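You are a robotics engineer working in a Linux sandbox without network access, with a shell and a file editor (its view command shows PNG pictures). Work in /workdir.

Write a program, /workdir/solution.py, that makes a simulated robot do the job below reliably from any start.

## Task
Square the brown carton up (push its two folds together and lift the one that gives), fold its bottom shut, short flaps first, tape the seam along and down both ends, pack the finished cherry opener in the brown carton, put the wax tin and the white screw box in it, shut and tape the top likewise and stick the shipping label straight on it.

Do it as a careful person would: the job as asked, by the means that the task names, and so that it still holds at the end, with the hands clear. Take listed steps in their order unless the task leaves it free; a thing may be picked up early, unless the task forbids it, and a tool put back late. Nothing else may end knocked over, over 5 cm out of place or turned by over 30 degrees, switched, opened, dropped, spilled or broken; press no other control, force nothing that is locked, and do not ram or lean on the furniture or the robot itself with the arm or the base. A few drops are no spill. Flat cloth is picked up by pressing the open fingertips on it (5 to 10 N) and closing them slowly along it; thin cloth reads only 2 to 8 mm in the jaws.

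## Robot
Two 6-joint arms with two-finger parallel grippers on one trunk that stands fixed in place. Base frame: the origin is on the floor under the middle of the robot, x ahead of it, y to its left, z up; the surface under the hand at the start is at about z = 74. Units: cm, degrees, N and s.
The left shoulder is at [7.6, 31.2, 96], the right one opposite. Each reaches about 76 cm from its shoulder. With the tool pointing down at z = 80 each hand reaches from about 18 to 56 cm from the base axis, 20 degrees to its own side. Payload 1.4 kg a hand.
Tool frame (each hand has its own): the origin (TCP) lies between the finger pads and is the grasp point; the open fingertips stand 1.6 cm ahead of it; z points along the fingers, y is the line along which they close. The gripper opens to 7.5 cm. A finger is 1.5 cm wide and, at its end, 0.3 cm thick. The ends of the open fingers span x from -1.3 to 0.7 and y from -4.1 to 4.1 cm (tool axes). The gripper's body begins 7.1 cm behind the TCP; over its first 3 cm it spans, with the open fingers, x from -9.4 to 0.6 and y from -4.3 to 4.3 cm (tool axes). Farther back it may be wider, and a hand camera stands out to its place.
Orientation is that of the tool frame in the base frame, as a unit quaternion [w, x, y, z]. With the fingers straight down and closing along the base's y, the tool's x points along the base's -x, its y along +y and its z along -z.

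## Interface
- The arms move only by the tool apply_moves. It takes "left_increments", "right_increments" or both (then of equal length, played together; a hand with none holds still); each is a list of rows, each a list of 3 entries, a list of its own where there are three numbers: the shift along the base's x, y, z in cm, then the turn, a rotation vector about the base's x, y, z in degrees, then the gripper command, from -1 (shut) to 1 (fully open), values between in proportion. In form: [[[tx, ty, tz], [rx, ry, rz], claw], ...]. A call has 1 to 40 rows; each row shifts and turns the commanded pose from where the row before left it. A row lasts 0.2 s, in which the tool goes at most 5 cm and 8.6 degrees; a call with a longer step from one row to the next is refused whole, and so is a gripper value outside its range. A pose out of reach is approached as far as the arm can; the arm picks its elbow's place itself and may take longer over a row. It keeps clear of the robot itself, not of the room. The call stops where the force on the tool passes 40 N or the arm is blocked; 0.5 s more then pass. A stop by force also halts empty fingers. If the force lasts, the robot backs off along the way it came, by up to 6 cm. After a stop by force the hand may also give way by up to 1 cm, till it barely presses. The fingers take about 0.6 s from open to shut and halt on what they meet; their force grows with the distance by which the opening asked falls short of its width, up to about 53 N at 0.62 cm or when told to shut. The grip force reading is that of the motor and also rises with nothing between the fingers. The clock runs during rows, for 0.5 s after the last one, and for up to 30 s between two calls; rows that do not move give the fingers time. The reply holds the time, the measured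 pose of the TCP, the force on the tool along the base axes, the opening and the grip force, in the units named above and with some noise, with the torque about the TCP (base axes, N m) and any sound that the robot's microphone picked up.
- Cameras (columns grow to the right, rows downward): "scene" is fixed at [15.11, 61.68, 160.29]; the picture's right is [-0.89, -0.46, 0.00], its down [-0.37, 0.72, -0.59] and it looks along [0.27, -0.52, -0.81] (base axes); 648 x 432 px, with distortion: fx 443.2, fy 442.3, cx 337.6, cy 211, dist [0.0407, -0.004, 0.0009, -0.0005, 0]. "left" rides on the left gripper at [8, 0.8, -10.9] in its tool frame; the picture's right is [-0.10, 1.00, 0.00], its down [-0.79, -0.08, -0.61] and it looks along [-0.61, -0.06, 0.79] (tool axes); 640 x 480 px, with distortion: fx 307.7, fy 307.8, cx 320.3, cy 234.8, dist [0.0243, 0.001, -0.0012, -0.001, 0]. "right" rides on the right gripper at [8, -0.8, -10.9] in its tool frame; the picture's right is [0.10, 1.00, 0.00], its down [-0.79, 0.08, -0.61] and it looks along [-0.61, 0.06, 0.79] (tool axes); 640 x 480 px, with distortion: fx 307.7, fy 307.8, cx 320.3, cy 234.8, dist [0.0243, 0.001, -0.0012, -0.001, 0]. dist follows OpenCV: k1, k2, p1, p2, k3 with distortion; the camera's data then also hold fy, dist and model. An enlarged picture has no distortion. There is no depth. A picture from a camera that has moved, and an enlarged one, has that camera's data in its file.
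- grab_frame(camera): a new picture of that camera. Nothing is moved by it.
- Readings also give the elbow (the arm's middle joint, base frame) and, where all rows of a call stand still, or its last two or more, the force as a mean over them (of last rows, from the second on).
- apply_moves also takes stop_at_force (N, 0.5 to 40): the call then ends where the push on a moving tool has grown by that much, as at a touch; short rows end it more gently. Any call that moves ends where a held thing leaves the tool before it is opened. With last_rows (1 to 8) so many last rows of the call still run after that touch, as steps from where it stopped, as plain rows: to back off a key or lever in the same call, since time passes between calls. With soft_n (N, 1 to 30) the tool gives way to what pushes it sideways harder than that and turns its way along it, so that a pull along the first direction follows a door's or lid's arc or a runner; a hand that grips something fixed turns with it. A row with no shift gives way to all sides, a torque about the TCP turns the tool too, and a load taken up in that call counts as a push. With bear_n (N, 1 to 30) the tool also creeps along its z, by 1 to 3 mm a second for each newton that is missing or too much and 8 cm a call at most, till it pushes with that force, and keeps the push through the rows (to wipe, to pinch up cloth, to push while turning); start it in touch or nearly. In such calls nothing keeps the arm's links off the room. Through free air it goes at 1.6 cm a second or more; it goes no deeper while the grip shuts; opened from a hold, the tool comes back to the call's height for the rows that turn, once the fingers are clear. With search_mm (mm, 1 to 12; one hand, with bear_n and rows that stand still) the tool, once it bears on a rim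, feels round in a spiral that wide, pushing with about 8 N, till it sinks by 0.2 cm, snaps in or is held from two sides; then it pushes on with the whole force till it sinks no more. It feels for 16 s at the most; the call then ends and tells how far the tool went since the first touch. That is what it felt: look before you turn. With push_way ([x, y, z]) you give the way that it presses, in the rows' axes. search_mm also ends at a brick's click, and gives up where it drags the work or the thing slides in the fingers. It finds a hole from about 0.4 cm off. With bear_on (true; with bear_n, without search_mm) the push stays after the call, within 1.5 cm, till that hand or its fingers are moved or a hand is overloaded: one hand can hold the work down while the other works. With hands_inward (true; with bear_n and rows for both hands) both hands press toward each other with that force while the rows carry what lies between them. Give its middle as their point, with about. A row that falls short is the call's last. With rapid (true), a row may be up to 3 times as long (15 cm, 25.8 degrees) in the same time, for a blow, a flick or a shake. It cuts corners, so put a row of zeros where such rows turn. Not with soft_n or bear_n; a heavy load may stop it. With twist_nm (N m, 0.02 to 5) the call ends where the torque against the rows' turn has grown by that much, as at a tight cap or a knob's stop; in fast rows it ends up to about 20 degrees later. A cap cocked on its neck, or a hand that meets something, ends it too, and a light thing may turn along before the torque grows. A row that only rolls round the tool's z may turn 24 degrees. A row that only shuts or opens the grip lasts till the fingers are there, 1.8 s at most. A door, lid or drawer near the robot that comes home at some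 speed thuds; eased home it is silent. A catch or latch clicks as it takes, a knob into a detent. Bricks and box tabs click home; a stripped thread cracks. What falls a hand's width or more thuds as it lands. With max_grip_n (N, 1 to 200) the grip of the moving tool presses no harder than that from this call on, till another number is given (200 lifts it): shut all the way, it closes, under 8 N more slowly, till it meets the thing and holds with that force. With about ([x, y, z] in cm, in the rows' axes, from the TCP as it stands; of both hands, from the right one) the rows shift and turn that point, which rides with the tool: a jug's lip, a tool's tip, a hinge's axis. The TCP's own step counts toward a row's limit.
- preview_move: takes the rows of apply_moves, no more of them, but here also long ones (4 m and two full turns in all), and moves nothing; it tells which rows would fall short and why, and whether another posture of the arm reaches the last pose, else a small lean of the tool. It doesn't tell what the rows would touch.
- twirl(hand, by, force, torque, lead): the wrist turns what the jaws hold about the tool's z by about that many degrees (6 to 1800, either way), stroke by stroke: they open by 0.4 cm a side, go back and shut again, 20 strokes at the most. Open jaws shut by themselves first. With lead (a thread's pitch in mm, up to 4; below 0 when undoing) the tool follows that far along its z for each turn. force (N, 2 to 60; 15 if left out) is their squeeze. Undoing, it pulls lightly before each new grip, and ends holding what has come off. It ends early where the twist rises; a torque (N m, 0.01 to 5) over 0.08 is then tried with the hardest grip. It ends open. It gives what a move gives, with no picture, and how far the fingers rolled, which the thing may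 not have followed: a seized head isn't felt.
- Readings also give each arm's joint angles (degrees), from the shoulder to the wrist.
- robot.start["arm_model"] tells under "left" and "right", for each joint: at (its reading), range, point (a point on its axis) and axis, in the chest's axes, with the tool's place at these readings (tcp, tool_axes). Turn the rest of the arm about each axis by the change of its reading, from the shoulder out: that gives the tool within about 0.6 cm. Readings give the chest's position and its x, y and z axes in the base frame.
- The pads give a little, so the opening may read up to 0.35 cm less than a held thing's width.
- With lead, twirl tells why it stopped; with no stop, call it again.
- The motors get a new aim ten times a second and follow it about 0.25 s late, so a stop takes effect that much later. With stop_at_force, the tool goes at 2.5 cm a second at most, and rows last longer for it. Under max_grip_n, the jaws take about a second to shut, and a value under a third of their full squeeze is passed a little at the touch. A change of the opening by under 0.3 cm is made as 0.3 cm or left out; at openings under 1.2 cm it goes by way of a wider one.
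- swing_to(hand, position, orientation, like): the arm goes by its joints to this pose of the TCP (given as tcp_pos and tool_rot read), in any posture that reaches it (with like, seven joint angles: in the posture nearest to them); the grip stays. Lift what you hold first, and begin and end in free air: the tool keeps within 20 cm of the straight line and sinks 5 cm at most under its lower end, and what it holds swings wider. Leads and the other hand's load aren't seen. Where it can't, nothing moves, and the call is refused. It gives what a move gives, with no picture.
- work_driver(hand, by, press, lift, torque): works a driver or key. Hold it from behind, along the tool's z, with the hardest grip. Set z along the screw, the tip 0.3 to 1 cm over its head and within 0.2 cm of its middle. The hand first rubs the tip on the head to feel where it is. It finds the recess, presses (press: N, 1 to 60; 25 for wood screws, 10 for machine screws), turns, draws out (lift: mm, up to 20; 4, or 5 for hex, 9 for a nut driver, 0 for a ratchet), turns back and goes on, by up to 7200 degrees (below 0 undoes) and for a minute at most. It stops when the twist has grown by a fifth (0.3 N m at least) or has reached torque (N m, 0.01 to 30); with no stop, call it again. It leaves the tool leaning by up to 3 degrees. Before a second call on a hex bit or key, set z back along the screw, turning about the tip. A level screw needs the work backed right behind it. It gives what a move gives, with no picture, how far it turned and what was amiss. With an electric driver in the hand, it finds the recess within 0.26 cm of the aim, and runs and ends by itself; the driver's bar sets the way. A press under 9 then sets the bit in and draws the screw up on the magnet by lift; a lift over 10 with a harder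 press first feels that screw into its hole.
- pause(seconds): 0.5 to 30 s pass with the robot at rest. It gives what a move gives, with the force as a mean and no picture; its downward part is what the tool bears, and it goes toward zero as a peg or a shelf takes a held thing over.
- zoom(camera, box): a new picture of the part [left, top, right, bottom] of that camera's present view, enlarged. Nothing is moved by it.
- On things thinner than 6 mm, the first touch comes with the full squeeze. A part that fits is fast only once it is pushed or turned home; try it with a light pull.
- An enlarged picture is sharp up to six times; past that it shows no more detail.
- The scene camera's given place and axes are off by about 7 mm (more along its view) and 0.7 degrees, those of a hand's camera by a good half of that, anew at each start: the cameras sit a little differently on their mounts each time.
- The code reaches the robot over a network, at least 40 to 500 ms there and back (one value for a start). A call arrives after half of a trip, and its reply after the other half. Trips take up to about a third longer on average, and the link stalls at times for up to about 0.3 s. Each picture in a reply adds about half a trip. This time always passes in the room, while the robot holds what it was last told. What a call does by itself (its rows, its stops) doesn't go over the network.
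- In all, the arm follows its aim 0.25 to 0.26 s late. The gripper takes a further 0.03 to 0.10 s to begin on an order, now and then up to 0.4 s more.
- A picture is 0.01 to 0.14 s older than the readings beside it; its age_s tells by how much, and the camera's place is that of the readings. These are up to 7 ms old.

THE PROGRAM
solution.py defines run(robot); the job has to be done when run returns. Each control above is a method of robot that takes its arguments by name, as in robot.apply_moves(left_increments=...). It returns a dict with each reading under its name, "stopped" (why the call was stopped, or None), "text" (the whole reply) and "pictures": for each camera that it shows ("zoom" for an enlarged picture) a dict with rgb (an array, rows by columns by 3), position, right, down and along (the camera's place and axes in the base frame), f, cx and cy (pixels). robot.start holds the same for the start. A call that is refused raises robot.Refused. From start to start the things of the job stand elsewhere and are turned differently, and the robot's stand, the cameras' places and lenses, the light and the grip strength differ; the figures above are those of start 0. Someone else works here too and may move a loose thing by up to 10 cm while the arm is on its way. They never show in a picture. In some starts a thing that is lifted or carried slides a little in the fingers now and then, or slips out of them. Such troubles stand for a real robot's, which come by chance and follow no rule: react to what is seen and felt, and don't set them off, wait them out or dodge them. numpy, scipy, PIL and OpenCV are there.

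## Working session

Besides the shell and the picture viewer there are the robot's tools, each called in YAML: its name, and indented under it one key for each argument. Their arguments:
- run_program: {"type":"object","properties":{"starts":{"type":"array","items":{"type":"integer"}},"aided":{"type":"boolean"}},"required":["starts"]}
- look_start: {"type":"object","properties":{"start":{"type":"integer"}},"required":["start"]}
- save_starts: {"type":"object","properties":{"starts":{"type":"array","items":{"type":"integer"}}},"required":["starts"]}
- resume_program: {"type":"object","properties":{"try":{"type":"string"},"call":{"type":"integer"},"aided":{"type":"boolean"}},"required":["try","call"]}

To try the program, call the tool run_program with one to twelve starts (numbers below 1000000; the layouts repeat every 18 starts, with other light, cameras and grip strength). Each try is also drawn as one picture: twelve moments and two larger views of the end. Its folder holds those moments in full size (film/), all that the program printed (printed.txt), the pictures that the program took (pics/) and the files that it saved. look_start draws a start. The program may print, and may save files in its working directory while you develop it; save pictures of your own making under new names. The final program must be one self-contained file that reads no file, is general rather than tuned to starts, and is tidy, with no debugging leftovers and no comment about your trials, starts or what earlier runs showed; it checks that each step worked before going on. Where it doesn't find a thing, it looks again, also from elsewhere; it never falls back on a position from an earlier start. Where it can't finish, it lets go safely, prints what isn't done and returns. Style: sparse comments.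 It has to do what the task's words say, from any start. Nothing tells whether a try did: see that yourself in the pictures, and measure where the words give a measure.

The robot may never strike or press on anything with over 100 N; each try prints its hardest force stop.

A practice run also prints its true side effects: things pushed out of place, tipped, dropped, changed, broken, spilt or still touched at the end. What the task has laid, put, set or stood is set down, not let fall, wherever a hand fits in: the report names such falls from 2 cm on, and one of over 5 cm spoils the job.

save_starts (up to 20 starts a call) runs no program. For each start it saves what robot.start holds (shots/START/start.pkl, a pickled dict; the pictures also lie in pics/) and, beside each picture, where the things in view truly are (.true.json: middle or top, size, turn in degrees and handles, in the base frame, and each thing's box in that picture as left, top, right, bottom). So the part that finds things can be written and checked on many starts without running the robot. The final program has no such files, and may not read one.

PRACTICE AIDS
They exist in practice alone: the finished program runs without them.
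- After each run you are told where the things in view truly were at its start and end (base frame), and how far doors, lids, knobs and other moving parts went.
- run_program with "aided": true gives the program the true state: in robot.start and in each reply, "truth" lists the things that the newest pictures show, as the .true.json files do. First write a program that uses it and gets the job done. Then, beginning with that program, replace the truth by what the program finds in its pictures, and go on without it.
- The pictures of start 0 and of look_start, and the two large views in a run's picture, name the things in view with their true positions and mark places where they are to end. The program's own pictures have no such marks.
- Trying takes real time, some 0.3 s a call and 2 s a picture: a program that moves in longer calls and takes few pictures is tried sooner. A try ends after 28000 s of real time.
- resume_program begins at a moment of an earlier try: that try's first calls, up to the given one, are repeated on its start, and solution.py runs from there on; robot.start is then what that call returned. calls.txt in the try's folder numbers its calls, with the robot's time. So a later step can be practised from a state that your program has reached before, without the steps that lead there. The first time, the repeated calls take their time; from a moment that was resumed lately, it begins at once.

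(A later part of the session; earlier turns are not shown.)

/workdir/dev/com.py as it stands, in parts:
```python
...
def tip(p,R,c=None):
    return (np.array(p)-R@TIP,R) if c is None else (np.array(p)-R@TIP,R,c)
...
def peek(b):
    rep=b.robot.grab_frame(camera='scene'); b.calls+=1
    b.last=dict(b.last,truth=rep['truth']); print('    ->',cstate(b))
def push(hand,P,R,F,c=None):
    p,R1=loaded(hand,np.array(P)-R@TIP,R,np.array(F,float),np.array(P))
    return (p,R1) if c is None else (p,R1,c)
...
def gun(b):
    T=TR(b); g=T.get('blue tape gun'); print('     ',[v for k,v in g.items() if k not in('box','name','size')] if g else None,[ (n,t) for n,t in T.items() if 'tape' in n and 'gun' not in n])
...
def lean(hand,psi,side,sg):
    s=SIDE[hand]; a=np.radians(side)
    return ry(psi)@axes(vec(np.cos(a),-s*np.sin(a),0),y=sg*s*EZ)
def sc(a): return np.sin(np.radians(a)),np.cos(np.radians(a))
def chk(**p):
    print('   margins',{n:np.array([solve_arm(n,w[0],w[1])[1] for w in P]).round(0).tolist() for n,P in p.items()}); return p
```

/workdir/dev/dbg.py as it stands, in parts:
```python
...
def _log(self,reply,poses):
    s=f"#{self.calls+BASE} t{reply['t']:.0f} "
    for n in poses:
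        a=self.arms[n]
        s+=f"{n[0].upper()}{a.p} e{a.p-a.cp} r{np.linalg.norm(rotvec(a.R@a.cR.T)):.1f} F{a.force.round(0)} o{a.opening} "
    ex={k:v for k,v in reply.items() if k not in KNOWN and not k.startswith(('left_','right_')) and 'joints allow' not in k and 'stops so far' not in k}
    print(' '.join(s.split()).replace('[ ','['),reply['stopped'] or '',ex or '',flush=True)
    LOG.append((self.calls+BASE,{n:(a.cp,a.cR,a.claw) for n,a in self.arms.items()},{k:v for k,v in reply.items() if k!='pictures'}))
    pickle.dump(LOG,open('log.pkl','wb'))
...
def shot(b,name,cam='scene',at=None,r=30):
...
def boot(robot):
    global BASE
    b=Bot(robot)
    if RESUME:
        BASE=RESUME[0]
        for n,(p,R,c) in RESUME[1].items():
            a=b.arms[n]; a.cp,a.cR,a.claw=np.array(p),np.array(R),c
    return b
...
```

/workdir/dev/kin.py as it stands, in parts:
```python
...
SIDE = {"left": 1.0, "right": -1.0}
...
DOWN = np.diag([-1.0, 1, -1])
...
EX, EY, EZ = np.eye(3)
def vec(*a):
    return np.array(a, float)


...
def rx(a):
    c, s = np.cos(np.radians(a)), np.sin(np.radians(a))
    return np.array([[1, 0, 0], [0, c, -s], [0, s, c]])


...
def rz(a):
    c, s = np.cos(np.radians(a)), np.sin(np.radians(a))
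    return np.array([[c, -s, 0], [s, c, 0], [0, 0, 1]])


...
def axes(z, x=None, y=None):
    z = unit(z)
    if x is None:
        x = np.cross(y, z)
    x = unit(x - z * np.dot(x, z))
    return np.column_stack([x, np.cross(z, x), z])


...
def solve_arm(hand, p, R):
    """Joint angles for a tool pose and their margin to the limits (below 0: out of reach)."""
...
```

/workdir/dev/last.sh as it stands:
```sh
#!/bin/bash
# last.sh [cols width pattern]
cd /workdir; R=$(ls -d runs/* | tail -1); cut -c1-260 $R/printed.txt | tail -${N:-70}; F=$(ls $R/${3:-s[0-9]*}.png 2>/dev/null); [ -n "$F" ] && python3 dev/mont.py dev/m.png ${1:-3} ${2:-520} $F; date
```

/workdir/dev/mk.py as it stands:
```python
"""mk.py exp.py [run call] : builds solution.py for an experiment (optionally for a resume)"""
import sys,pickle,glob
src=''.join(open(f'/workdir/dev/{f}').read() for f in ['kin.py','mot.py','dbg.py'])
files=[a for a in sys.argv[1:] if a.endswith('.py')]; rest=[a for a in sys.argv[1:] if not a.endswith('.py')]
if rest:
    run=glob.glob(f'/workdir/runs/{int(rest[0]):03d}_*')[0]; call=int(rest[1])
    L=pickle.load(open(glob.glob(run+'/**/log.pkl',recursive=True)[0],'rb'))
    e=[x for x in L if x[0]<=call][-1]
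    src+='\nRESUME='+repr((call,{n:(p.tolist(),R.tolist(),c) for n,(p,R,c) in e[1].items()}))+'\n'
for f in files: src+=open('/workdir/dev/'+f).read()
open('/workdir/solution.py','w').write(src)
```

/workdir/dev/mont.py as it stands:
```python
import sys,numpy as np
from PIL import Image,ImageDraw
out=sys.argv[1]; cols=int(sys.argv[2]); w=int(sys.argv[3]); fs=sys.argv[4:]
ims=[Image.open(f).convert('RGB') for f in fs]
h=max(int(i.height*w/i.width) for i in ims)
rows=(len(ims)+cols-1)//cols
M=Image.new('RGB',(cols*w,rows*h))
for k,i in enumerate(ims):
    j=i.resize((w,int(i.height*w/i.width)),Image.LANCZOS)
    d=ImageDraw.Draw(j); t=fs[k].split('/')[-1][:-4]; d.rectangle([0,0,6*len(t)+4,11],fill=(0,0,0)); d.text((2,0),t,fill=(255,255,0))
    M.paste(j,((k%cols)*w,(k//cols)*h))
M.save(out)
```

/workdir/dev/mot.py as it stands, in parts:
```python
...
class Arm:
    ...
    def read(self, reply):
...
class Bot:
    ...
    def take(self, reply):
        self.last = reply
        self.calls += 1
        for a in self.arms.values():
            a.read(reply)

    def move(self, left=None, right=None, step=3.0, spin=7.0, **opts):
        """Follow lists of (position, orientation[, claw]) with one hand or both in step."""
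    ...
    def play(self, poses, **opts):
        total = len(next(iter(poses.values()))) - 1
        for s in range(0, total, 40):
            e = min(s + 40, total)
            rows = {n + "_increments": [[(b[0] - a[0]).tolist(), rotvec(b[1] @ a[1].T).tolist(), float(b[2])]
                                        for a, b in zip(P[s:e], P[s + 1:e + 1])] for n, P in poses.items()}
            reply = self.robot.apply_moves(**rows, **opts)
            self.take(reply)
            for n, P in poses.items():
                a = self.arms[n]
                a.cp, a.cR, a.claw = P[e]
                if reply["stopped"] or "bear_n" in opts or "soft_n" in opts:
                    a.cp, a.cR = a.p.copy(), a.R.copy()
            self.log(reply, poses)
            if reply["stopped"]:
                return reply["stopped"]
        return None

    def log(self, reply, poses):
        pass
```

```bash
cd /workdir && sed -i "s/and 'joints allow' not in k/and 'joints allow' not in k and 'stops so far' not in k/" dev/dbg.py; dev/last.sh 3 520
```

```text
   margins {'left': [20.0, 18.0, 24.0], 'right': [20.0, 18.0, 24.0]}
#63 t99 L[38. 19.7 100.9] e[-0. 0.2 -0.1] r0.9 F[2. 1. 0.] o0.0 R[38.1 -19.2 100.8] e[0. 0.1 -0.2] r0.7 F[2. 0. 2.] o0.0  {'stops so far': '2, the hardest at 40 N'}
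   margins {'left': [29.0, 32.0, 35.0, 38.0], 'right': [30.0, 33.0, 35.0, 38.0]}
#64 t102 L[38.1 12.9 100.3] e[0.3 0.9 0.6] r1.9 F[-1. 2. 4.] o0.0 R[38. -12.6 100.2] e[0.2 -0.7 0.5] r1.5 F[-3. -3. 2.] o0.0  {'stops so far': '2, the hardest at 40 N'}
    -> 66 s C[30.0, 0.3, 88.4] y-89.0 t90 lw=88 lb=36 rb=38 fb=1 bb=0 lt=1 rt=-0 bt=1 
   margins {'left': [40.0, 43.0, 46.0], 'right': [41.0, 43.0, 46.0]}
#67 t105 L[38.1 10.2 96.5] e[0.5 -0.1 1.3] r2.0 F[0. 1. 4.] o0.0 R[38.1 -10.1 96.4] e[0.4 -0. 1.2] r2.2 F[-2. -2. 5.] o0.0  {'stops so far': '2, the hardest at 40 N'}
    -> 68 s C[30.0, 0.3, 88.4] y-89.0 t90 lw=88 lb=80 rb=89 fb=1 bb=0 lt=1 rt=-0 bt=1 
   margins {'left': [48.0, 50.0, 51.0, 52.0], 'right': [48.0, 50.0, 51.0, 52.0]}
#69 t108 L[38.4 11.1 91.7] e[0.8 -1.4 1.3] r4.4 F[2. -2. 3.] o0.0 R[38.3 -10.6 91.5] e[0.7 1.6 1.1] r4.5 F[-0. 2. 4.] o0.0  {'stops so far': '2, the hardest at 40 N'}
    -> 70 s C[30.0, 0.3, 88.4] y-89.0 t90 lw=88 lb=128 rb=138 fb=1 bb=0 lt=1 rt=-0 bt=1 
   margins {'left': [50.0, 47.0, 44.0, 40.0], 'right': [50.0, 47.0, 44.0, 41.0]}
#71 t112 L[37.7 11.2 98. ] e[-0.1 0.1 -0.4] r1.0 F[-2. 1. -1.] o0.0 R[37.7 -10.7 97.9] e[-0.1 0.2 -0.5] r0.9 F[-1. -0. -1.] o0.0  {'stops so far': '2, the hardest at 40 N'}
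    -> 72 s C[30.0, 0.3, 88.4] y-89.0 t90 lw=88 lb=69 rb=75 fb=1 bb=0 lt=1 rt=-0 ft=-0 
   margins {'left': [39.0, 57.0, 48.0], 'right': [39.0, -2.0, 12.0]}
#73 t116 L[27.1 1.5 106. ] e[-0. -0. 3.9] r1.1 F[1. -1. 0.] o0.0 R[49.5 -1.2 106.6] e[0.5 0.1 4.4] r3.2 F[-3. -1. -0.] o0.0  {'right hand out of reach, approached as far as the arm can': 'row 8 (row 8: joint 4 at its end (1 is at the shoulder); short by 0.4 cm
   margins {'left': [50.0, 54.0, 58.0], 'right': [22.0, 28.0, 33.0]}
#74 t118 L[33.3 2.1 104.9] e[-0.1 0.1 4. ] r0.6 F[-3. 1. -2.] o0.0 R[41.9 -1.6 103.9] e[-0.3 -0.1 3.6] r1.1 F[3. 1. 2.] o0.0  {'stops so far': '2, the hardest at 40 N'}
    -> 75 l C[30.0, 0.3, 88.4] y-89.0 t90 lw=88 lb=69 rb=75 fb=1 bb=0 rt=-0 ft=-0 bt=1 
   margins {'left': [58.0, 54.0], 'right': [37.0, 42.0]}
#76 t120 L[34.8 3.6 102. ] e[-0.2 -0. 4.1] r0.7 F[-3. 1. -3.] o0.0 R[39.9 -3.2 101.4] e[-0.5 0.1 3.8] r1.0 F[4. 2. 2.] o0.0  {'stops so far': '2, the hardest at 40 N'}
    -> 77 l C[30.0, 0.3, 88.4] y-89.0 t90 lw=88 lb=69 rb=75 fb=1 bb=0 rt=-0 ft=-0 bt=1 
   margins {'left': [51.0, 48.0], 'right': [46.0, 46.0]}
#78 t123 L[35. 5. 99.1] e[-0.1 0. 4.1] r0.5 F[-1. 0. 2.] o0.0 R[39.9 -4.8 98.6] e[-0.4 -0. 3.7] r0.9 F[-0. 0. 1.] o0.0  {'stops so far': '2, the hardest at 40 N'}
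    -> 79 l C[30.0, 0.3, 88.4] y-89.0 t90 lw=88 lb=69 rb=75 fb=1 bb=0 rt=-0 ft=-0 bt=1 
                                                                                                                                                                                                                                                                    
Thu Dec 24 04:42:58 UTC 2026
```

View /workdir/dev/m.png

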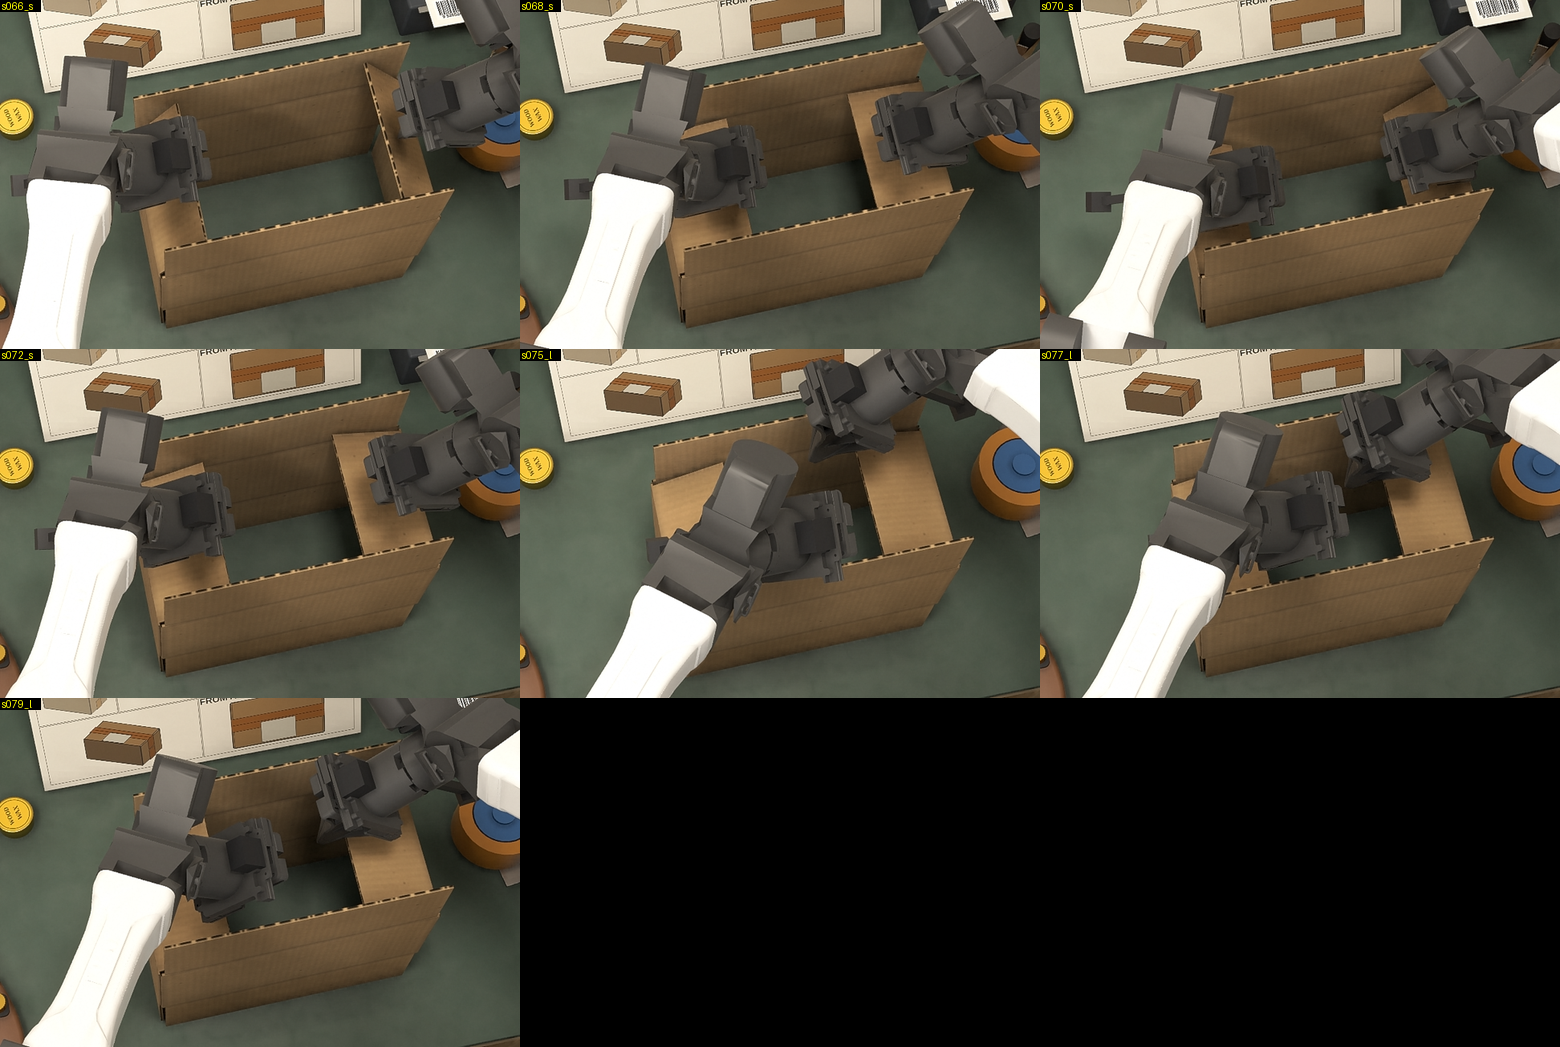

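```bash
cd /workdir && python3 - <<'E'
s=open('dev/mot.py').read()
s=s.replace('''            for n, P in poses.items():
                a = self.arms[n]
                a.cp, a.cR, a.claw = P[e]
                if reply["stopped"] or "bear_n" in opts or "soft_n" in opts:
                    a.cp, a.cR = a.p.copy(), a.R.copy()
            self.log(reply, poses)
            if reply["stopped"]:
                return reply["stopped"]
''','''            short = dict(re.findall(r"(left|right) hand out of reach.*?row (\\d+)", reply["text"]))
            if short:
                e = s + max(map(int, short.values()))
            for n, P in poses.items():
                a = self.arms[n]
                a.cp, a.cR, a.claw = P[e]
                if reply["stopped"] or n in short or "bear_n" in opts or "soft_n" in opts:
                    a.cp, a.cR = a.p.copy(), a.R.copy()
            self.log(reply, poses)
            if reply["stopped"] or short:
                return reply["stopped"] or "out of reach"
''')
open('dev/mot.py','w').write('import re\n'+s)
E
cat > dev/exp8.py <<'E'
def run(robot):
    b=boot(robot)
    C=vec(38.45,0.2,94.6)
    H=('left','right')
    def lf(h,a,F=2.5):
        s,c=sc(a); rho=np.interp(a,[0,90],[6.5,5.6]); k=SIDE[h]
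        return push(h,C+vec(-k*(8.2-rho*s+0.6*c),k*np.interp(a,[30,90],[0,3]),rho*c+0.5*s),lean(h,np.interp(a,[0,90],[65 if k>0 else 85,88]),50,1),F*vec(k*c,0,-s))
    up=lambda w,d:(w[0]+d,w[1])
    b.move(**chk(**{h:[tip(C+vec(0,SIDE[h]*8,10.5),lean(h,75,50,1)),up(lf(h,0,0),vec(-1.5*SIDE[h],0,3.5)),up(lf(h,0,0),vec(-1.5*SIDE[h],0,0))] for h in H}))
    for A in [(0,15),(30,),(45,),(60,),(75,),(88,)]:
        b.move(**{h:[lf(h,a) for a in A] for h in H},step=1)
        shot(b,'l','scene',C,28)
E
python3 dev/mk.py com.py exp8.py 20 72
```

```text
(no output)
```

resume_program:
  try: "runs/020_start9"
  call: 72
  aided: true

```text
start 9: the program ran to its end; ended at 129 s after 14 calls; force stops 0; side effects: carton back bottom is still touched; carton front bottom is still touched; picture: runs/021_start9/film.png
truly, at the start (base frame, cm): brown carton middle [39.5, 12.2, 74.2], turned -90.0 degrees; finished cherry opener middle [39.0, 39.0, 76.0], turned 180.0 degrees; brown carton inside top [34.0, 12.2, 82.6], turned -90.0 degrees; wax tin middle [60.0, 28.4, 75.1], turned 12.0 degrees; white screw box middle [68.7, 40.5, 75.0], turned -148.0 degrees; shipping label middle [64.5, -29.0, 81.5], turned -90.0 degrees; brown carton back bottom flap middle [29.2, -4.2, 75.1], turned to 0.0 degrees (shut 90.0, open 0.0); brown carton back wall middle [39.5, -4.2, 75.1], turned to 178.0 degrees (shut 90.0, open 0.0); brown carton front bottom flap middle [29.2, 12.2, 74.2], turned to 0.0 degrees (shut 90.0, open 0.0); brown carton back top flap middle [49.8, -4.2, 75.1], turned to 0.0 degrees (shut 90.0, open 0.0); brown carton left bottom flap middle [29.6, 19.0, 74.9], turned to 0.0 degrees (shut 90.0, open 0.0); wax rag middle [53.5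, 69.3, 90.1], its own corners [[42.7, 79.8, 90.1], [42.8, 59.1, 90.1], [63.7, 59.1, 90.1], [63.6, 79.9, 90.1]], 100% lying open; brown carton left wall middle [39.5, 19.0, 74.9], turned to 2.0 degrees (shut 90.0, open 0.0); brown carton front top flap middle [49.8, 12.2, 74.2], turned to 0.0 degrees (shut 90.0, open 0.0); blue tape gun middle [40.4, -32.6, 76.9], turned 10.0 degrees; brown carton left top flap middle [49.4, 19.0, 74.9], turned to 0.0 degrees (shut 90.0, open 0.0)
truly, at the end (base frame, cm): brown carton middle [31.0, 0.2, 88.4], turned -96.0 degrees; finished cherry opener middle [39.0, 39.0, 76.0], turned 180.0 degrees; wax tin middle [60.0, 28.4, 75.1], turned 12.0 degrees; white screw box middle [68.7, 40.5, 75.0], turned -148.0 degrees; shipping label middle [64.5, -29.0, 81.5], turned -90.0 degrees; brown carton front bottom flap middle [31.6, 0.1, 98.6], turned to 8.4 degrees (shut 90.0, open 0.0); brown carton back bottom flap middle [47.3, -1.3, 98.6], turned to 6.4 degrees (shut 90.0, open 0.0); brown carton back wall middle [47.8, -1.4, 88.4], turned to 89.7 degrees (shut 90.0, open 0.0); brown carton left bottom flap middle [40.6, 10.6, 95.5], turned to 70.2 degrees (shut 90.0, open 0.0); brown carton right bottom flap middle [38.3, -11.6, 95.1], turned to 75.3 degrees (shut 90.0, open 0.0); brown carton left wall middle [40.9, 14.5, 88.4], turned to 90.2 degrees (shut 90.0, open 0.0); brown carton right wall middle [37.9, -15.7, 88.4], turned to 90.2 degrees (shut 90.0, open 0.0); brown carton back top flap middle [47.5, -1.3, 78.1], turned to 4.1 degrees (shut 90.0, open 0.0); brown carton front top flap middle [30.7, 0.2, 78.1], turned to -3.9 degrees (shut 90.0, open 0.0); brown carton left top flap middle [40.9, 14.5, 78.5], turned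 to 1.2 degrees (shut 90.0, open 0.0); leaflet middle [72.9, 3.0, 87.3], turned -90.0 degrees
truly, parts that move: brown carton back bottom flap turns from 90 (shut) to 0 (open) degrees: 0 at the start, 0 to 7.7 on the way, 6.4 at the end; brown carton back wall turns from 90 (shut) to 0 (open) degrees: 178 at the start, 89.7 to 178 on the way, 89.7 at the end; brown carton front bottom flap turns from 90 (shut) to 0 (open) degrees: 0 at the start, 0 to 8.4 on the way, 8.4 at the end; brown carton back top flap turns from 90 (shut) to 0 (open) degrees: 0 at the start, 0 to 4.1 on the way, 4.1 at the end; brown carton left bottom flap turns from 90 (shut) to 0 (open) degrees: 0 at the start, 0 to 128.4 on the way, 70.2 at the end; brown carton left wall turns from 90 (shut) to 0 (open) degrees: 2 at the start, 2 to 90.2 on the way, 90.2 at the end; brown carton front top flap turns from 90 (shut) to 0 (open) degrees: 0 at the start, -3.9 to 0.2 on the way, -3.9 at the end; brown carton left top flap turns from 90 (shut) to 0 (open) degrees: 0 at the start, 0 to 1.2 on the way, 1.2 at the end
```

```bash
cd /workdir && dev/last.sh 3 520
```

```text
   margins {'left': [39.0, 56.0, 48.0], 'right': [39.0, 11.0, 23.0]}
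#73 t116 L[27.8 1.6 102. ] e[0. -0. 0.2] r0.8 F[0. 1. 1.] o0.0 R[48.8 -1.1 101.6] e[0.1 0.1 -0.3] r0.6 F[6. 2. 3.] o0.0  
#74 t118 L[30. 1.6 101.8] e[-2.1 -0.3 0.1] r4.8 F[-7. 1. 2.] o0.0 R[46.9 -1.3 101.8] e[3. -0.2 0.8] r7.2 F[10. 1. 2.] o0.0  
    -> 76 l C[29.9, 0.4, 88.4] y-92.0 t90 lw=90 lb=69 rb=75 fb=6 bb=8 rt=-0 ft=0 bt=1 
#77 t120 L[30.4 1.6 101.4] e[-3.1 -0.5 0.6] r7.2 F[-11. 4. 3.] o0.0 R[47. -1.6 101.9] e[4.6 -0.2 1.8] r11.6 F[10. -1. 4.] o0.0  
    -> 78 l C[30.0, 0.3, 88.4] y-93.0 t90 lw=90 lb=69 rb=75 fb=6 bb=8 rt=-0 ft=0 bt=1 
#79 t122 L[30.8 1.6 101.4] e[-3.7 -1.4 2. ] r8.9 F[-12. 2. 8.] o0.0 R[47.4 -2. 102. ] e[6. 0.3 3.2] r16.2 F[9. 0. 4.] o0.0  
    -> 80 l C[30.4, 0.3, 88.4] y-95.0 t90 lw=90 lb=70 rb=75 fb=8 bb=7 rt=-0 ft=0 bt=1 
#81 t124 L[31.1 1.6 101.5] e[-4.1 -2.2 3.6] r11.4 F[-13. 2. 11.] o0.0 R[47.5 -2.2 102.3] e[6.9 0.9 4.8] r20.5 F[13. 2. 8.] o0.0  
    -> 82 l C[30.5, 0.3, 88.4] y-96.0 t90 lw=90 lb=70 rb=75 fb=8 bb=6 lt=1 ft=-1 bt=1 
#83 t126 L[31.3 1.6 101.3] e[-4.2 -2.9 5. ] r12.5 F[-15. -1. 14.] o0.0 R[47.7 -2.3 102.4] e[7.3 1.7 6.3] r23.4 F[11. 4. 9.] o0.0  
    -> 84 l C[30.8, 0.2, 88.4] y-96.0 t90 lw=90 lb=70 rb=75 fb=8 bb=6 lt=1 ft=-2 bt=2 
#85 t128 L[31.4 1.6 101.5] e[-4. -3.5 6.5] r16.1 F[-10. 2. 17.] o0.0 R[47.9 -2.3 102.5] e[7.4 2.4 7.6] r25.5 F[13. 4. 12.] o0.0  
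    -> 86 l C[31.0, 0.2, 88.4] y-96.0 t90 lw=90 lb=70 rb=75 fb=8 bb=6 lt=1 ft=-4 bt=4 
                                                                                                                                                                                                                                                                    
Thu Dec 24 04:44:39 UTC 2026
```

View /workdir/dev/m.png

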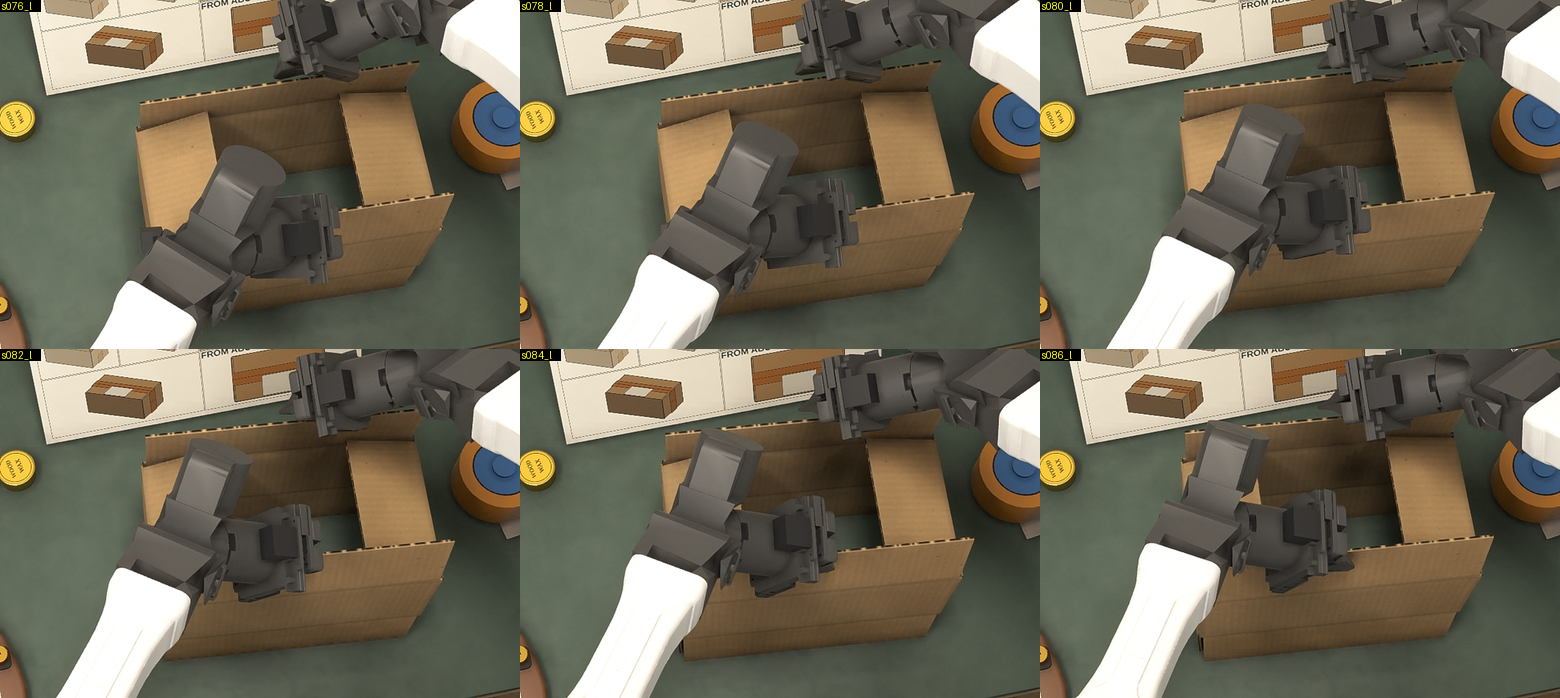

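```bash
cd /workdir && cat > dev/exp7.py <<'E'
def run(robot):
    b=boot(robot)
    C=vec(38.45,0.2,94.6)
    H=('left','right')
    def sf(h,a,rho=6.0):
        s,c=sc(a); return push(h,C+vec(0,SIDE[h]*(15-rho*s+0.5*c),-0.4+rho*c+0.5*s),lean(h,85,np.interp(a,[0,60,100,135,180],[50,40,30,15,-3]),1),2*vec(0,-SIDE[h]*c,-s))
    for top,hold_ in [(150,0),(150,10),(165,0),(180,0)]:
        b.move(**chk(**{h:[sf(h,a) for a in np.linspace(70,top,7)] for h in H}),step=1.5)
        if hold_: b.take(robot.pause(seconds=hold_))
        shot(b,'s','scene',C,28)
        b.move(**{h:[sf(h,a) for a in np.linspace(top,60,7)] for h in H},step=1.5)
        peek(b)
    b.take(robot.pause(seconds=20)); peek(b)
E
python3 dev/mk.py com.py exp7.py 20 72
```

```text
(no output)
```

resume_program:
  try: "runs/020_start9"
  call: 72
  aided: true

```text
start 9: the program ran to its end; ended at 174 s after 20 calls; force stops 0; side effects: none; picture: runs/022_start9/film.png
truly, at the start (base frame, cm): brown carton middle [39.5, 12.2, 74.2], turned -90.0 degrees; finished cherry opener middle [39.0, 39.0, 76.0], turned 180.0 degrees; brown carton inside top [34.0, 12.2, 82.6], turned -90.0 degrees; wax tin middle [60.0, 28.4, 75.1], turned 12.0 degrees; white screw box middle [68.7, 40.5, 75.0], turned -148.0 degrees; shipping label middle [64.5, -29.0, 81.5], turned -90.0 degrees; brown carton back bottom flap middle [29.2, -4.2, 75.1], turned to 0.0 degrees (shut 90.0, open 0.0); brown carton back wall middle [39.5, -4.2, 75.1], turned to 178.0 degrees (shut 90.0, open 0.0); brown carton front bottom flap middle [29.2, 12.2, 74.2], turned to 0.0 degrees (shut 90.0, open 0.0); brown carton back top flap middle [49.8, -4.2, 75.1], turned to 0.0 degrees (shut 90.0, open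 0.0); brown carton left bottom flap middle [29.6, 19.0, 74.9], turned to 0.0 degrees (shut 90.0, open 0.0); wax rag middle [53.5, 69.3, 90.1], its own corners [[42.7, 79.8, 90.1], [42.8, 59.1, 90.1], [63.7, 59.1, 90.1], [63.6, 79.9, 90.1]], 100% lying open; brown carton left wall middle [39.5, 19.0, 74.9], turned to 2.0 degrees (shut 90.0, open 0.0); brown carton front top flap middle [49.8, 12.2, 74.2], turned to 0.0 degrees (shut 90.0, open 0.0); blue tape gun middle [40.4, -32.6, 76.9], turned 10.0 degrees; brown carton left top flap middle [49.4, 19.0, 74.9], turned to 0.0 degrees (shut 90.0, open 0.0)
truly, at the end (base frame, cm): brown carton middle [30.1, 0.2, 88.4], turned -89.0 degrees; finished cherry opener middle [39.0, 39.0, 76.0], turned 180.0 degrees; brown carton inside top [38.5, 0.3, 93.9], turned -89.0 degrees; wax tin middle [60.0, 28.4, 75.1], turned 12.0 degrees; white screw box middle [68.7, 40.5, 75.0], turned -148.0 degrees; shipping label middle [64.5, -29.0, 81.5], turned -90.0 degrees; brown carton right bottom flap middle [38.8, -11.1, 93.2], turned to 101.7 degrees (shut 90.0, open 0.0); brown carton left bottom flap middle [38.2, 11.1, 93.4], turned to 99.9 degrees (shut 90.0, open 0.0); brown carton right wall middle [38.7, -15.2, 88.4], turned to 87.7 degrees (shut 90.0, open 0.0); brown carton left wall middle [38.3, 15.2, 88.4], turned to 87.7 degrees (shut 90.0, open 0.0); brown carton front bottom flap middle [30.1, 0.2, 98.7], turned to 0.5 degrees (shut 90.0, open 0.0); brown carton back bottom flap middle [46.9, -0.2, 98.7], turned to 0.0 degrees (shut 90.0, open 0.0); brown carton back wall middle [46.9, -0.2, 88.4], turned to 92.3 degrees (shut 90.0, open 0.0); brown carton right top flap middle [38.7, -15.2, 78.5], turned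 to -0.0 degrees (shut 90.0, open 0.0); brown carton left top flap middle [38.3, 15.1, 78.5], turned to 1.2 degrees (shut 90.0, open 0.0); brown carton front top flap middle [30.0, 0.2, 78.1], turned to -0.2 degrees (shut 90.0, open 0.0)
truly, parts that move: brown carton back bottom flap turns from 90 (shut) to 0 (open) degrees: 0 at the start, 0 to 0 on the way, 0 at the end; brown carton back wall turns from 90 (shut) to 0 (open) degrees: 178 at the start, 91.9 to 178 on the way, 92.3 at the end; brown carton front bottom flap turns from 90 (shut) to 0 (open) degrees: 0 at the start, 0 to 0.6 on the way, 0.5 at the end; brown carton back top flap turns from 90 (shut) to 0 (open) degrees: 0 at the start, 0 to 1.1 on the way, 1 at the end; brown carton left bottom flap turns from 90 (shut) to 0 (open) degrees: 0 at the start, 0 to 172 on the way, 99.9 at the end; brown carton left wall turns from 90 (shut) to 0 (open) degrees: 2 at the start, 2 to 88.1 on the way, 87.7 at the end; brown carton front top flap turns from 90 (shut) to 0 (open) degrees: 0 at the start, -0.4 to 0 on the way, -0.2 at the end; brown carton left top flap turns from 90 (shut) to 0 (open) degrees: 0 at the start, 0 to 1.2 on the way, 1.2 at the end
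```

```bash
cd /workdir && dev/last.sh 2 520
```

```text
   margins {'left': [35.0, 36.0, 37.0, 37.0, 35.0, 34.0, 33.0], 'right': [36.0, 37.0, 37.0, 37.0, 35.0, 34.0, 32.0]}
#73 t115 L[38.5 11.9 91.1] e[0.6 -1.4 0.6] r3.9 F[-1. -1. 1.] o0.0 R[38.4 -11.3 91. ] e[0.5 1.7 0.5] r4.1 F[-3. 0. 2.] o0.0  
    -> 75 s C[30.0, 0.3, 88.4] y-89.0 t90 lw=88 lb=143 rb=150 fb=1 bb=0 ft=-0 bt=1 
#76 t119 L[38.1 11.4 98. ] e[0. 0. -0.2] r0.7 F[-1. -2. -0.] o0.0 R[38.1 -10.8 97.8] e[0. 0.2 -0.4] r0.6 F[3. 2. 0.] o0.0  
    -> C[30.0, 0.3, 88.4] y-89.0 t90 lw=88 lb=80 rb=85 fb=1 bb=0 lt=1 ft=-0 bt=1 
   margins {'left': [35.0, 36.0, 37.0, 37.0, 35.0, 34.0, 33.0], 'right': [36.0, 37.0, 37.0, 37.0, 35.0, 34.0, 32.0]}
#78 t122 L[38.5 12.1 91.1] e[0.6 -1.3 0.7] r3.8 F[0. -2. 1.] o0.0 R[38.5 -11.4 90.9] e[0.5 1.6 0.5] r3.9 F[-5. -0. 0.] o0.0  
    -> 80 s C[30.0, 0.3, 88.4] y-89.0 t90 lw=88 lb=144 rb=150 fb=1 bb=0 lt=1 ft=-0 bt=1 
#81 t136 L[38.1 11.4 98. ] e[0. 0. -0.2] r0.8 F[3. -2. 1.] o0.0 R[38.1 -10.8 97.9] e[0. 0.2 -0.3] r0.7 F[3. 1. 0.] o0.0  
    -> C[30.0, 0.3, 88.4] y-89.0 t90 lw=88 lb=88 rb=92 fb=1 bb=0 lt=1 ft=-0 bt=1 
   margins {'left': [35.0, 36.0, 37.0, 36.0, 34.0, 33.0, 31.0], 'right': [36.0, 37.0, 37.0, 36.0, 34.0, 33.0, 30.0]}
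#83 t140 L[38.5 13.2 90.3] e[0.5 -1.5 0.4] r3.4 F[-2. -0. 1.] o0.0 R[38.5 -12.6 90.1] e[0.5 1.7 0.1] r3.9 F[-2. 1. -0.] o0.0  
    -> 84 s C[30.0, 0.3, 88.4] y-89.0 t90 lw=88 lb=159 rb=165 fb=0 bb=0 lt=1 rt=-0 bt=1 
#85 t144 L[38.1 11.5 97.9] e[-0. 0.1 -0.3] r0.9 F[1. -0. 1.] o0.0 R[38.1 -10.8 97.8] e[0. 0.2 -0.4] r0.7 F[-1. 0. -2.] o0.0  
    -> C[30.0, 0.3, 88.4] y-89.0 t90 lw=88 lb=93 rb=97 fb=0 bb=0 lt=1 rt=-0 ft=-0 
   margins {'left': [35.0, 37.0, 37.0, 35.0, 33.0, 31.0, 28.0], 'right': [36.0, 37.0, 37.0, 35.0, 33.0, 31.0, 28.0]}
#87 t148 L[38.5 14.2 90. ] e[0.5 -1.8 0.1] r4.6 F[-4. -2. -1.] o0.0 R[38.5 -13.4 90. ] e[0.5 2.3 0.1] r5.3 F[-1. 2. 1.] o0.0  
    -> 88 s C[30.1, 0.2, 88.4] y-89.0 t90 lw=88 lb=172 rb=172 fb=0 bb=0 lt=1 rt=-0 bt=1 
#89 t152 L[38. 11.5 98. ] e[-0.1 0.1 -0.2] r1.0 F[0. -1. 0.] o0.0 R[38. -10.8 98. ] e[-0. 0.2 -0.2] r0.8 F[2. 1. 0.] o0.0  
    -> C[30.1, 0.2, 88.4] y-89.0 t90 lw=88 lb=100 rb=102 fb=0 bb=0 lt=1 rt=-0 ft=-0 
    -> C[30.1, 0.2, 88.4] y-89.0 t90 lw=88 lb=100 rb=102 fb=0 bb=0 lt=1 rt=-0 ft=-0 
                                                                                                                                                                                                                                                                    
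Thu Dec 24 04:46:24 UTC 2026
```

```bash
cd /workdir
cat > dev/scan1.py <<'E'
import sys; sys.path.insert(0,'dev')
from kin import *
np.set_printoptions(precision=0,suppress=True,linewidth=200)
GV=lambda t: rx(-t)@np.column_stack([-EZ,-EY,-EX])
for hand in ('right','left'):
 for sg,gx in ((1,-19),(-1,-20)):
  res=[]
  for be in (-30,0,25,45):
    RG=axes(vec(np.sin(np.radians(be)),0,-np.cos(np.radians(be))),x=sg*EX); PG=vec(gx,3.45,-0.6)
    for yaw in range(-180,180,15):
      for xc in (34,40,46):
        for yc in (-10,0,10):
          Y=rz(yaw); m=[]; ymin=99
          for H in (94.6,87):
            for v,z,t in ((-16.6,-6,5),(16.6,-6,45),(-16.6,1.5,15),(16.6,1.5,30)):
              G=Y@GV(t); P=vec(xc,yc,H)+Y@vec(0,v,z); R=G@RG; p=P+G@PG
              m.append(solve_arm(hand,p,R)[1]); ymin=min(ymin,(p-R@vec(4.4,0,16.63))[1])
              if m[-1]<-15: break
            if m[-1]<-15: break
          res.append((min(m),be,yaw,xc,yc,ymin))
  res.sort(reverse=True); print(hand,sg); seen=set()
  for r in res:
    if r[1:3] not in seen and r[0]>-5: seen.add(r[1:3]); print('  ',np.array(r),end='')
  print()
E
python3 dev/scan1.py
```

```text
right 1
   [ 41.   0.  45.  46.  10. -14.]   [ 35.  25.  45.  46. -10. -31.]   [ 33.  25.  75.  34.   0. -17.]   [ 33.   0.  30.  46.   0. -24.]   [ 32.  25.  60.  40.   0. -20.]   [ 30.   0.  15.  46. -10. -32.]   [ 29.   0.  60.  34.  10. -13.]   [ 29.  25.  30.  46. -10. -31.]   [ 20.   0.   0.  46. -10. -28.]   [ 19.   0.  75.  34.  10. -10.]   [ 17.  45.  60.  34. -10. -26.]   [ 14.  45.  45.  40. -10. -28.]   [12.  0. 90. 34. 10. -6.]   [  6.  25.  90.  34.   0. -13.]   [  6.  45.  75.  34. -10. -22.]   [  0.   0. -15.  34. -10. -23.]   [ -0.   0. 105.  34.  10. -13.]   [ -2.  25.  15.  40. -10. -30.]
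right -1

left 1
   [ 41.   0. -45.  46. -10. -11.]   [ 34.  25. -30.  40.   0.  -9.]   [ 34.  25. -15.  46.  10.  -4.]   [ 33.   0. -60.  40. -10.  -5.]   [ 31.  25. -45.  34. -10. -13.]   [ 31.   0. -30.  46.  10.   2.]   [31. 25.  0. 40. 10. -7.]   [ 22.   0. -75.  34. -10.   1.]   [ 21.   0. -15.  46.  10.  -3.]   [ 15.  45. -15.  40.  10.  -4.]   [13.  0.  0. 46. 10. -8.]   [ 12.  25.  15.  34.  10. -10.]   [10. 45.  0. 34. 10. -7.]   [  9.  45. -30.  34.   0. -11.]   [  1.   0.  15.  46.  10. -12.]   [  1.   0. -90.  34.  10.  26.]   [  0.  25. -60.  34.   0.   2.]
left -1
```

```bash
cd /workdir && sed -i 's/^BE=25/BE=0/' dev/com.py && cat > dev/exp8.py <<'E'
def run(robot):
    b=boot(robot)
    C=vec(38.45,0.2,94.6)
    H=('left','right')
    b.move(right=[(vec(34,-24,104),lean('right',75,30,1)),(vec(32,-30,96),DOWN)])
    G=rz(7); O=vec(42.6,-32.2,76.9)+G@vec(14.1,-5.1,0)
    h=O+G@vec(-22.5,3.45,0); R=G@DOWN
    b.move(right=[(h+vec(0,0,8),R,0.3),(h+vec(0,0,-0.8),R)])
    b.move(right=[(b.R.cp,b.R.cR,-1)])
    G2=rz(57); g2=vec(33,-31.0,76.9); h2=g2+G2@vec(-3.5,0,0)
    b.move(right=[(h+vec(0,1,3),R),(h2+vec(0,0,3),rz(20)@DOWN),(h2+vec(0,0,3),G2@DOWN),(h2+vec(0,0,-0.4),G2@DOWN)],step=1)
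    b.move(right=[(b.R.cp,b.R.cR,0.3)])
    print(solve_arm('right',g2,G2@RG))
    b.move(right=[(h2+vec(0,0,10),b.R.cR),(h2+vec(0,1,10),rz(-30)@DOWN),(g2+vec(0,0,8),G2@RG)])
    shot(b,'g','scene',g2,25); gun(b)
    b.move(right=[(vec(34,-26,98),lean('right',80,10,-1)),(vec(34,-24,106),lean('right',70,50,-1))],left=[tip(C+vec(0,12,11),lean('left',75,50,1))])
    def lf(h,a,F=2.5):
        s,c=sc(a); rho=np.interp(a,[0,90],[6.5,5.6]); k=SIDE[h]
        return push(h,C+vec(-k*(8.2-rho*s+0.6*c),k*np.interp(a,[30,90],[0,4]),rho*c+0.5*s),lean(h,np.interp(a,[0,90],[65 if k>0 else 85,88]),55,k),F*vec(k*c,0,-s))
    up=lambda w,d:(w[0]+d,w[1])
    b.move(**chk(**{h:[tip(C+vec(0,SIDE[h]*8,10.5),lean(h,75,55,SIDE[h]),-1),up(lf(h,0,0),vec(-1.5*SIDE[h],0,3.5)),up(lf(h,0,0),vec(-1.5*SIDE[h],0,0))] for h in H}))
    for A in [(0,15,30),(45,60,),(75,88,)]:
        b.move(**{h:[lf(h,a) for a in A] for h in H},step=1)
        shot(b,'l','scene',C,28)
E
python3 dev/mk.py com.py exp8.py 22 86
```

```text
(no output)
```

resume_program:
  try: "runs/022_start9"
  call: 86
  aided: true

```text
start 9: the program ran to its end; ended at 183 s after 15 calls; force stops 0; side effects: carton back bottom is still touched; carton right bottom is still touched; carton front bottom is still touched; picture: runs/023_start9/film.png
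truly, at the start (base frame, cm): brown carton middle [39.5, 12.2, 74.2], turned -90.0 degrees; finished cherry opener middle [39.0, 39.0, 76.0], turned 180.0 degrees; brown carton inside top [34.0, 12.2, 82.6], turned -90.0 degrees; wax tin middle [60.0, 28.4, 75.1], turned 12.0 degrees; white screw box middle [68.7, 40.5, 75.0], turned -148.0 degrees; shipping label middle [64.5, -29.0, 81.5], turned -90.0 degrees; brown carton back bottom flap middle [29.2, -4.2, 75.1], turned to 0.0 degrees (shut 90.0, open 0.0); brown carton back wall middle [39.5, -4.2, 75.1], turned to 178.0 degrees (shut 90.0, open 0.0); brown carton front bottom flap middle [29.2, 12.2, 74.2], turned to 0.0 degrees (shut 90.0, open 0.0); brown carton back top flap middle [49.8, -4.2, 75.1], turned to 0.0 degrees (shut 90.0, open 0.0); brown carton left bottom flap middle [29.6, 19.0, 74.9], turned to 0.0 degrees (shut 90.0, open 0.0); wax rag middle [53.5, 69.3, 90.1], its own corners [[42.7, 79.8, 90.1], [42.8, 59.1, 90.1], [63.7, 59.1, 90.1], [63.6, 79.9, 90.1]], 100% lying open; brown carton left wall middle [39.5, 19.0, 74.9], turned to 2.0 degrees (shut 90.0, open 0.0); brown carton front top flap middle [49.8, 12.2, 74.2], turned to 0.0 degrees (shut 90.0, open 0.0); blue tape gun middle [40.4, -32.6, 76.9], turned 10.0 degrees; brown carton left top flap middle [49.4, 19.0, 74.9], turned to 0.0 degrees (shut 90.0, open 0.0)
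truly, at the end (base frame, cm): brown carton middle [37.1, 1.0, 88.4], turned -86.0 degrees; finished cherry opener middle [39.0, 39.0, 76.0], turned 180.0 degrees; brown carton inside top [45.5, 1.6, 93.8], turned -86.0 degrees; wax tin middle [60.0, 28.4, 75.1], turned 12.0 degrees; white screw box middle [68.7, 40.5, 75.0], turned -148.0 degrees; shipping label middle [64.5, -29.0, 81.5], turned -90.0 degrees; brown carton front bottom flap middle [37.3, 1.0, 98.6], turned to 2.0 degrees (shut 90.0, open 0.0); brown carton back bottom flap middle [49.8, 1.6, 94.2], turned to 91.6 degrees (shut 90.0, open 0.0); brown carton right bottom flap middle [46.4, -10.3, 91.6], turned to 125.3 degrees (shut 90.0, open 0.0); brown carton left bottom flap middle [44.7, 12.6, 92.8], turned to 107.0 degrees (shut 90.0, open 0.0); brown carton back wall middle [53.9, 1.9, 88.2], turned to 90.9 degrees (shut 90.0, open 0.0); brown carton right wall middle [46.6, -13.7, 88.3], turned to 89.1 degrees (shut 90.0, open 0.0); brown carton left wall middle [44.4, 16.6, 88.3], turned to 89.1 degrees (shut 90.0, open 0.0); brown carton front top flap middle [37.0, 1.0, 78.1], turned to 0.2 degrees (shut 90.0, open 0.0); brown carton back top flap middle [53.0, 1.9, 78.1], turned to 11.5 degrees (shut 90.0, open 0.0); brown carton left top flap middle [44.3, 16.5, 78.5], turned to 1.2 degrees (shut 90.0, open 0.0)
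truly, parts that move: brown carton back bottom flap turns from 90 (shut) to 0 (open) degrees: 0 at the start, -0.2 to 91.6 on the way, 91.6 at the end; brown carton back wall turns from 90 (shut) to 0 (open) degrees: 178 at the start, 90 to 178 on the way, 90.9 at the end; brown carton front bottom flap turns from 90 (shut) to 0 (open) degrees: 0 at the start, 0 to 8.6 on the way, 2 at the end; brown carton back top flap turns from 90 (shut) to 0 (open) degrees: 0 at the start, 0 to 11.5 on the way, 11.5 at the end; brown carton left bottom flap turns from 90 (shut) to 0 (open) degrees: 0 at the start, 0 to 158.7 on the way, 107 at the end; brown carton left wall turns from 90 (shut) to 0 (open) degrees: 2 at the start, 2 to 90 on the way, 89.1 at the end; brown carton front top flap turns from 90 (shut) to 0 (open) degrees: 0 at the start, -0.4 to 0.2 on the way, 0.2 at the end; brown carton left top flap turns from 90 (shut) to 0 (open) degrees: 0 at the start, 0 to 1.2 on the way, 1.2 at the end
```

```bash
cd /workdir && dev/last.sh 2 620
```

```text
#87 t150 R[32.1 -29.8 95.9] e[0.1 0.2 -0.1] r0.8 F[3. -0. 1.] o0.0  
#88 t152 R[34.6 -34.6 76.3] e[0.1 0.3 0.2] r0.7 F[0. -0. 1.] o4.86  
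#89 t154 R[34.5 -34.7 76.2] e[0. 0.1 0.1] r0.6 F[-1. -0. 1.] o2.18  
#90 t158 R[31.2 -34. 76.5] e[0.1 -0.1 0. ] r0.6 F[-1. -2. -1.] o2.18  
#91 t159 R[31.2 -33.9 76.5] e[0.1 0. 0. ] r0.6 F[-1. -0. 0.] o4.89  
(array([-10.8,  17.6, 139.5,  22.9,   0. , 112.2]), np.float64(5.792730877614019))
#92 t166 R[33.1 -30.7 84.9] e[0.1 0.3 -0. ] r0.7 F[-0. -1. 2.] o4.89  
    -> 93 g C[30.0, 0.3, 88.4] y-89.0 t90 lw=88 lb=93 rb=97 fb=0 bb=0 lt=1 ft=-0 
      [[34.4, -26.3, 76.9], 58.0, 0, [74.0, 79.8], [[30.9, -35.2, 76.9]]] []
#94 t170 L[38.3 13.7 106.1] e[0. 0. -0.2] r1.0 F[0. -1. 1.] o0.0 R[34.1 -23.8 106. ] e[0.1 0.2 -0. ] r0.5 F[1. -1. 1.] o4.89  
   margins {'left': [41.0, 51.0, 44.0], 'right': [14.0, 1.0, 1.0]}
#95 t174 L[28. 1.7 101.9] e[0.1 0. 0.2] r0.4 F[-0. -0. 2.] o0.0 R[50.1 -0.7 105.9] e[1.4 0.2 3.7] r9.7 F[2. -1. 8.] o0.0  
#96 t176 L[32.3 1.8 101.8] e[-0.5 -0.3 0.6] r1.7 F[-4. 0. 2.] o0.0 R[46.7 -1.1 105.8] e[0. 0. 0.] r0.0 F[2. -2. 8.] o0.0  {'right hand out of reach, approached as far as the arm can': 'row 6 (row 6: joint 6 at its end (1 is at the shoulder); short by 1.0 cm an
    -> 97 l C[32.8, -0.6, 88.4] y-80.0 t90 lw=89 lb=93 rb=97 fb=5 bb=3 lt=1 ft=-0 bt=2 
#98 t179 L[33.4 1.8 101.7] e[-0.6 -1.1 1.8] r4.5 F[-5. 0. 2.] o0.0 R[45.6 -1.2 105.2] e[0. 0. 0.] r0.0 F[4. -2. 14.] o0.0  {'right hand out of reach, approached as far as the arm can': 'row 6 (row 6: joint 6 at its end (1 is at the shoulder); short by 1.0 cm a
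    -> 99 l C[33.4, -0.7, 88.4] y-80.0 t90 lw=90 lb=93 rb=97 fb=9 bb=10 lt=1 ft=-0 bt=5 
#100 t182 L[34.5 4. 98.3] e[-0.9 -1.3 2.2] r4.7 F[-6. -1. 7.] o0.0 R[41.9 -2.4 97.6] e[0. 0. 0.] r0.0 F[5. 4. 20.] o0.0  {'right hand out of reach, approached as far as the arm can': 'row 11 (row 11: joint 6 at its end (1 is at the shoulder); short by 1.0 cm a
    -> 101 l C[37.1, 1.0, 88.4] y-86.0 t91 lw=89 lb=107 rb=125 fb=2 bb=92 lt=1 ft=0 bt=12 
                                                                                                                                                                                                                                                                    
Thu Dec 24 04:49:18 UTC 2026
```

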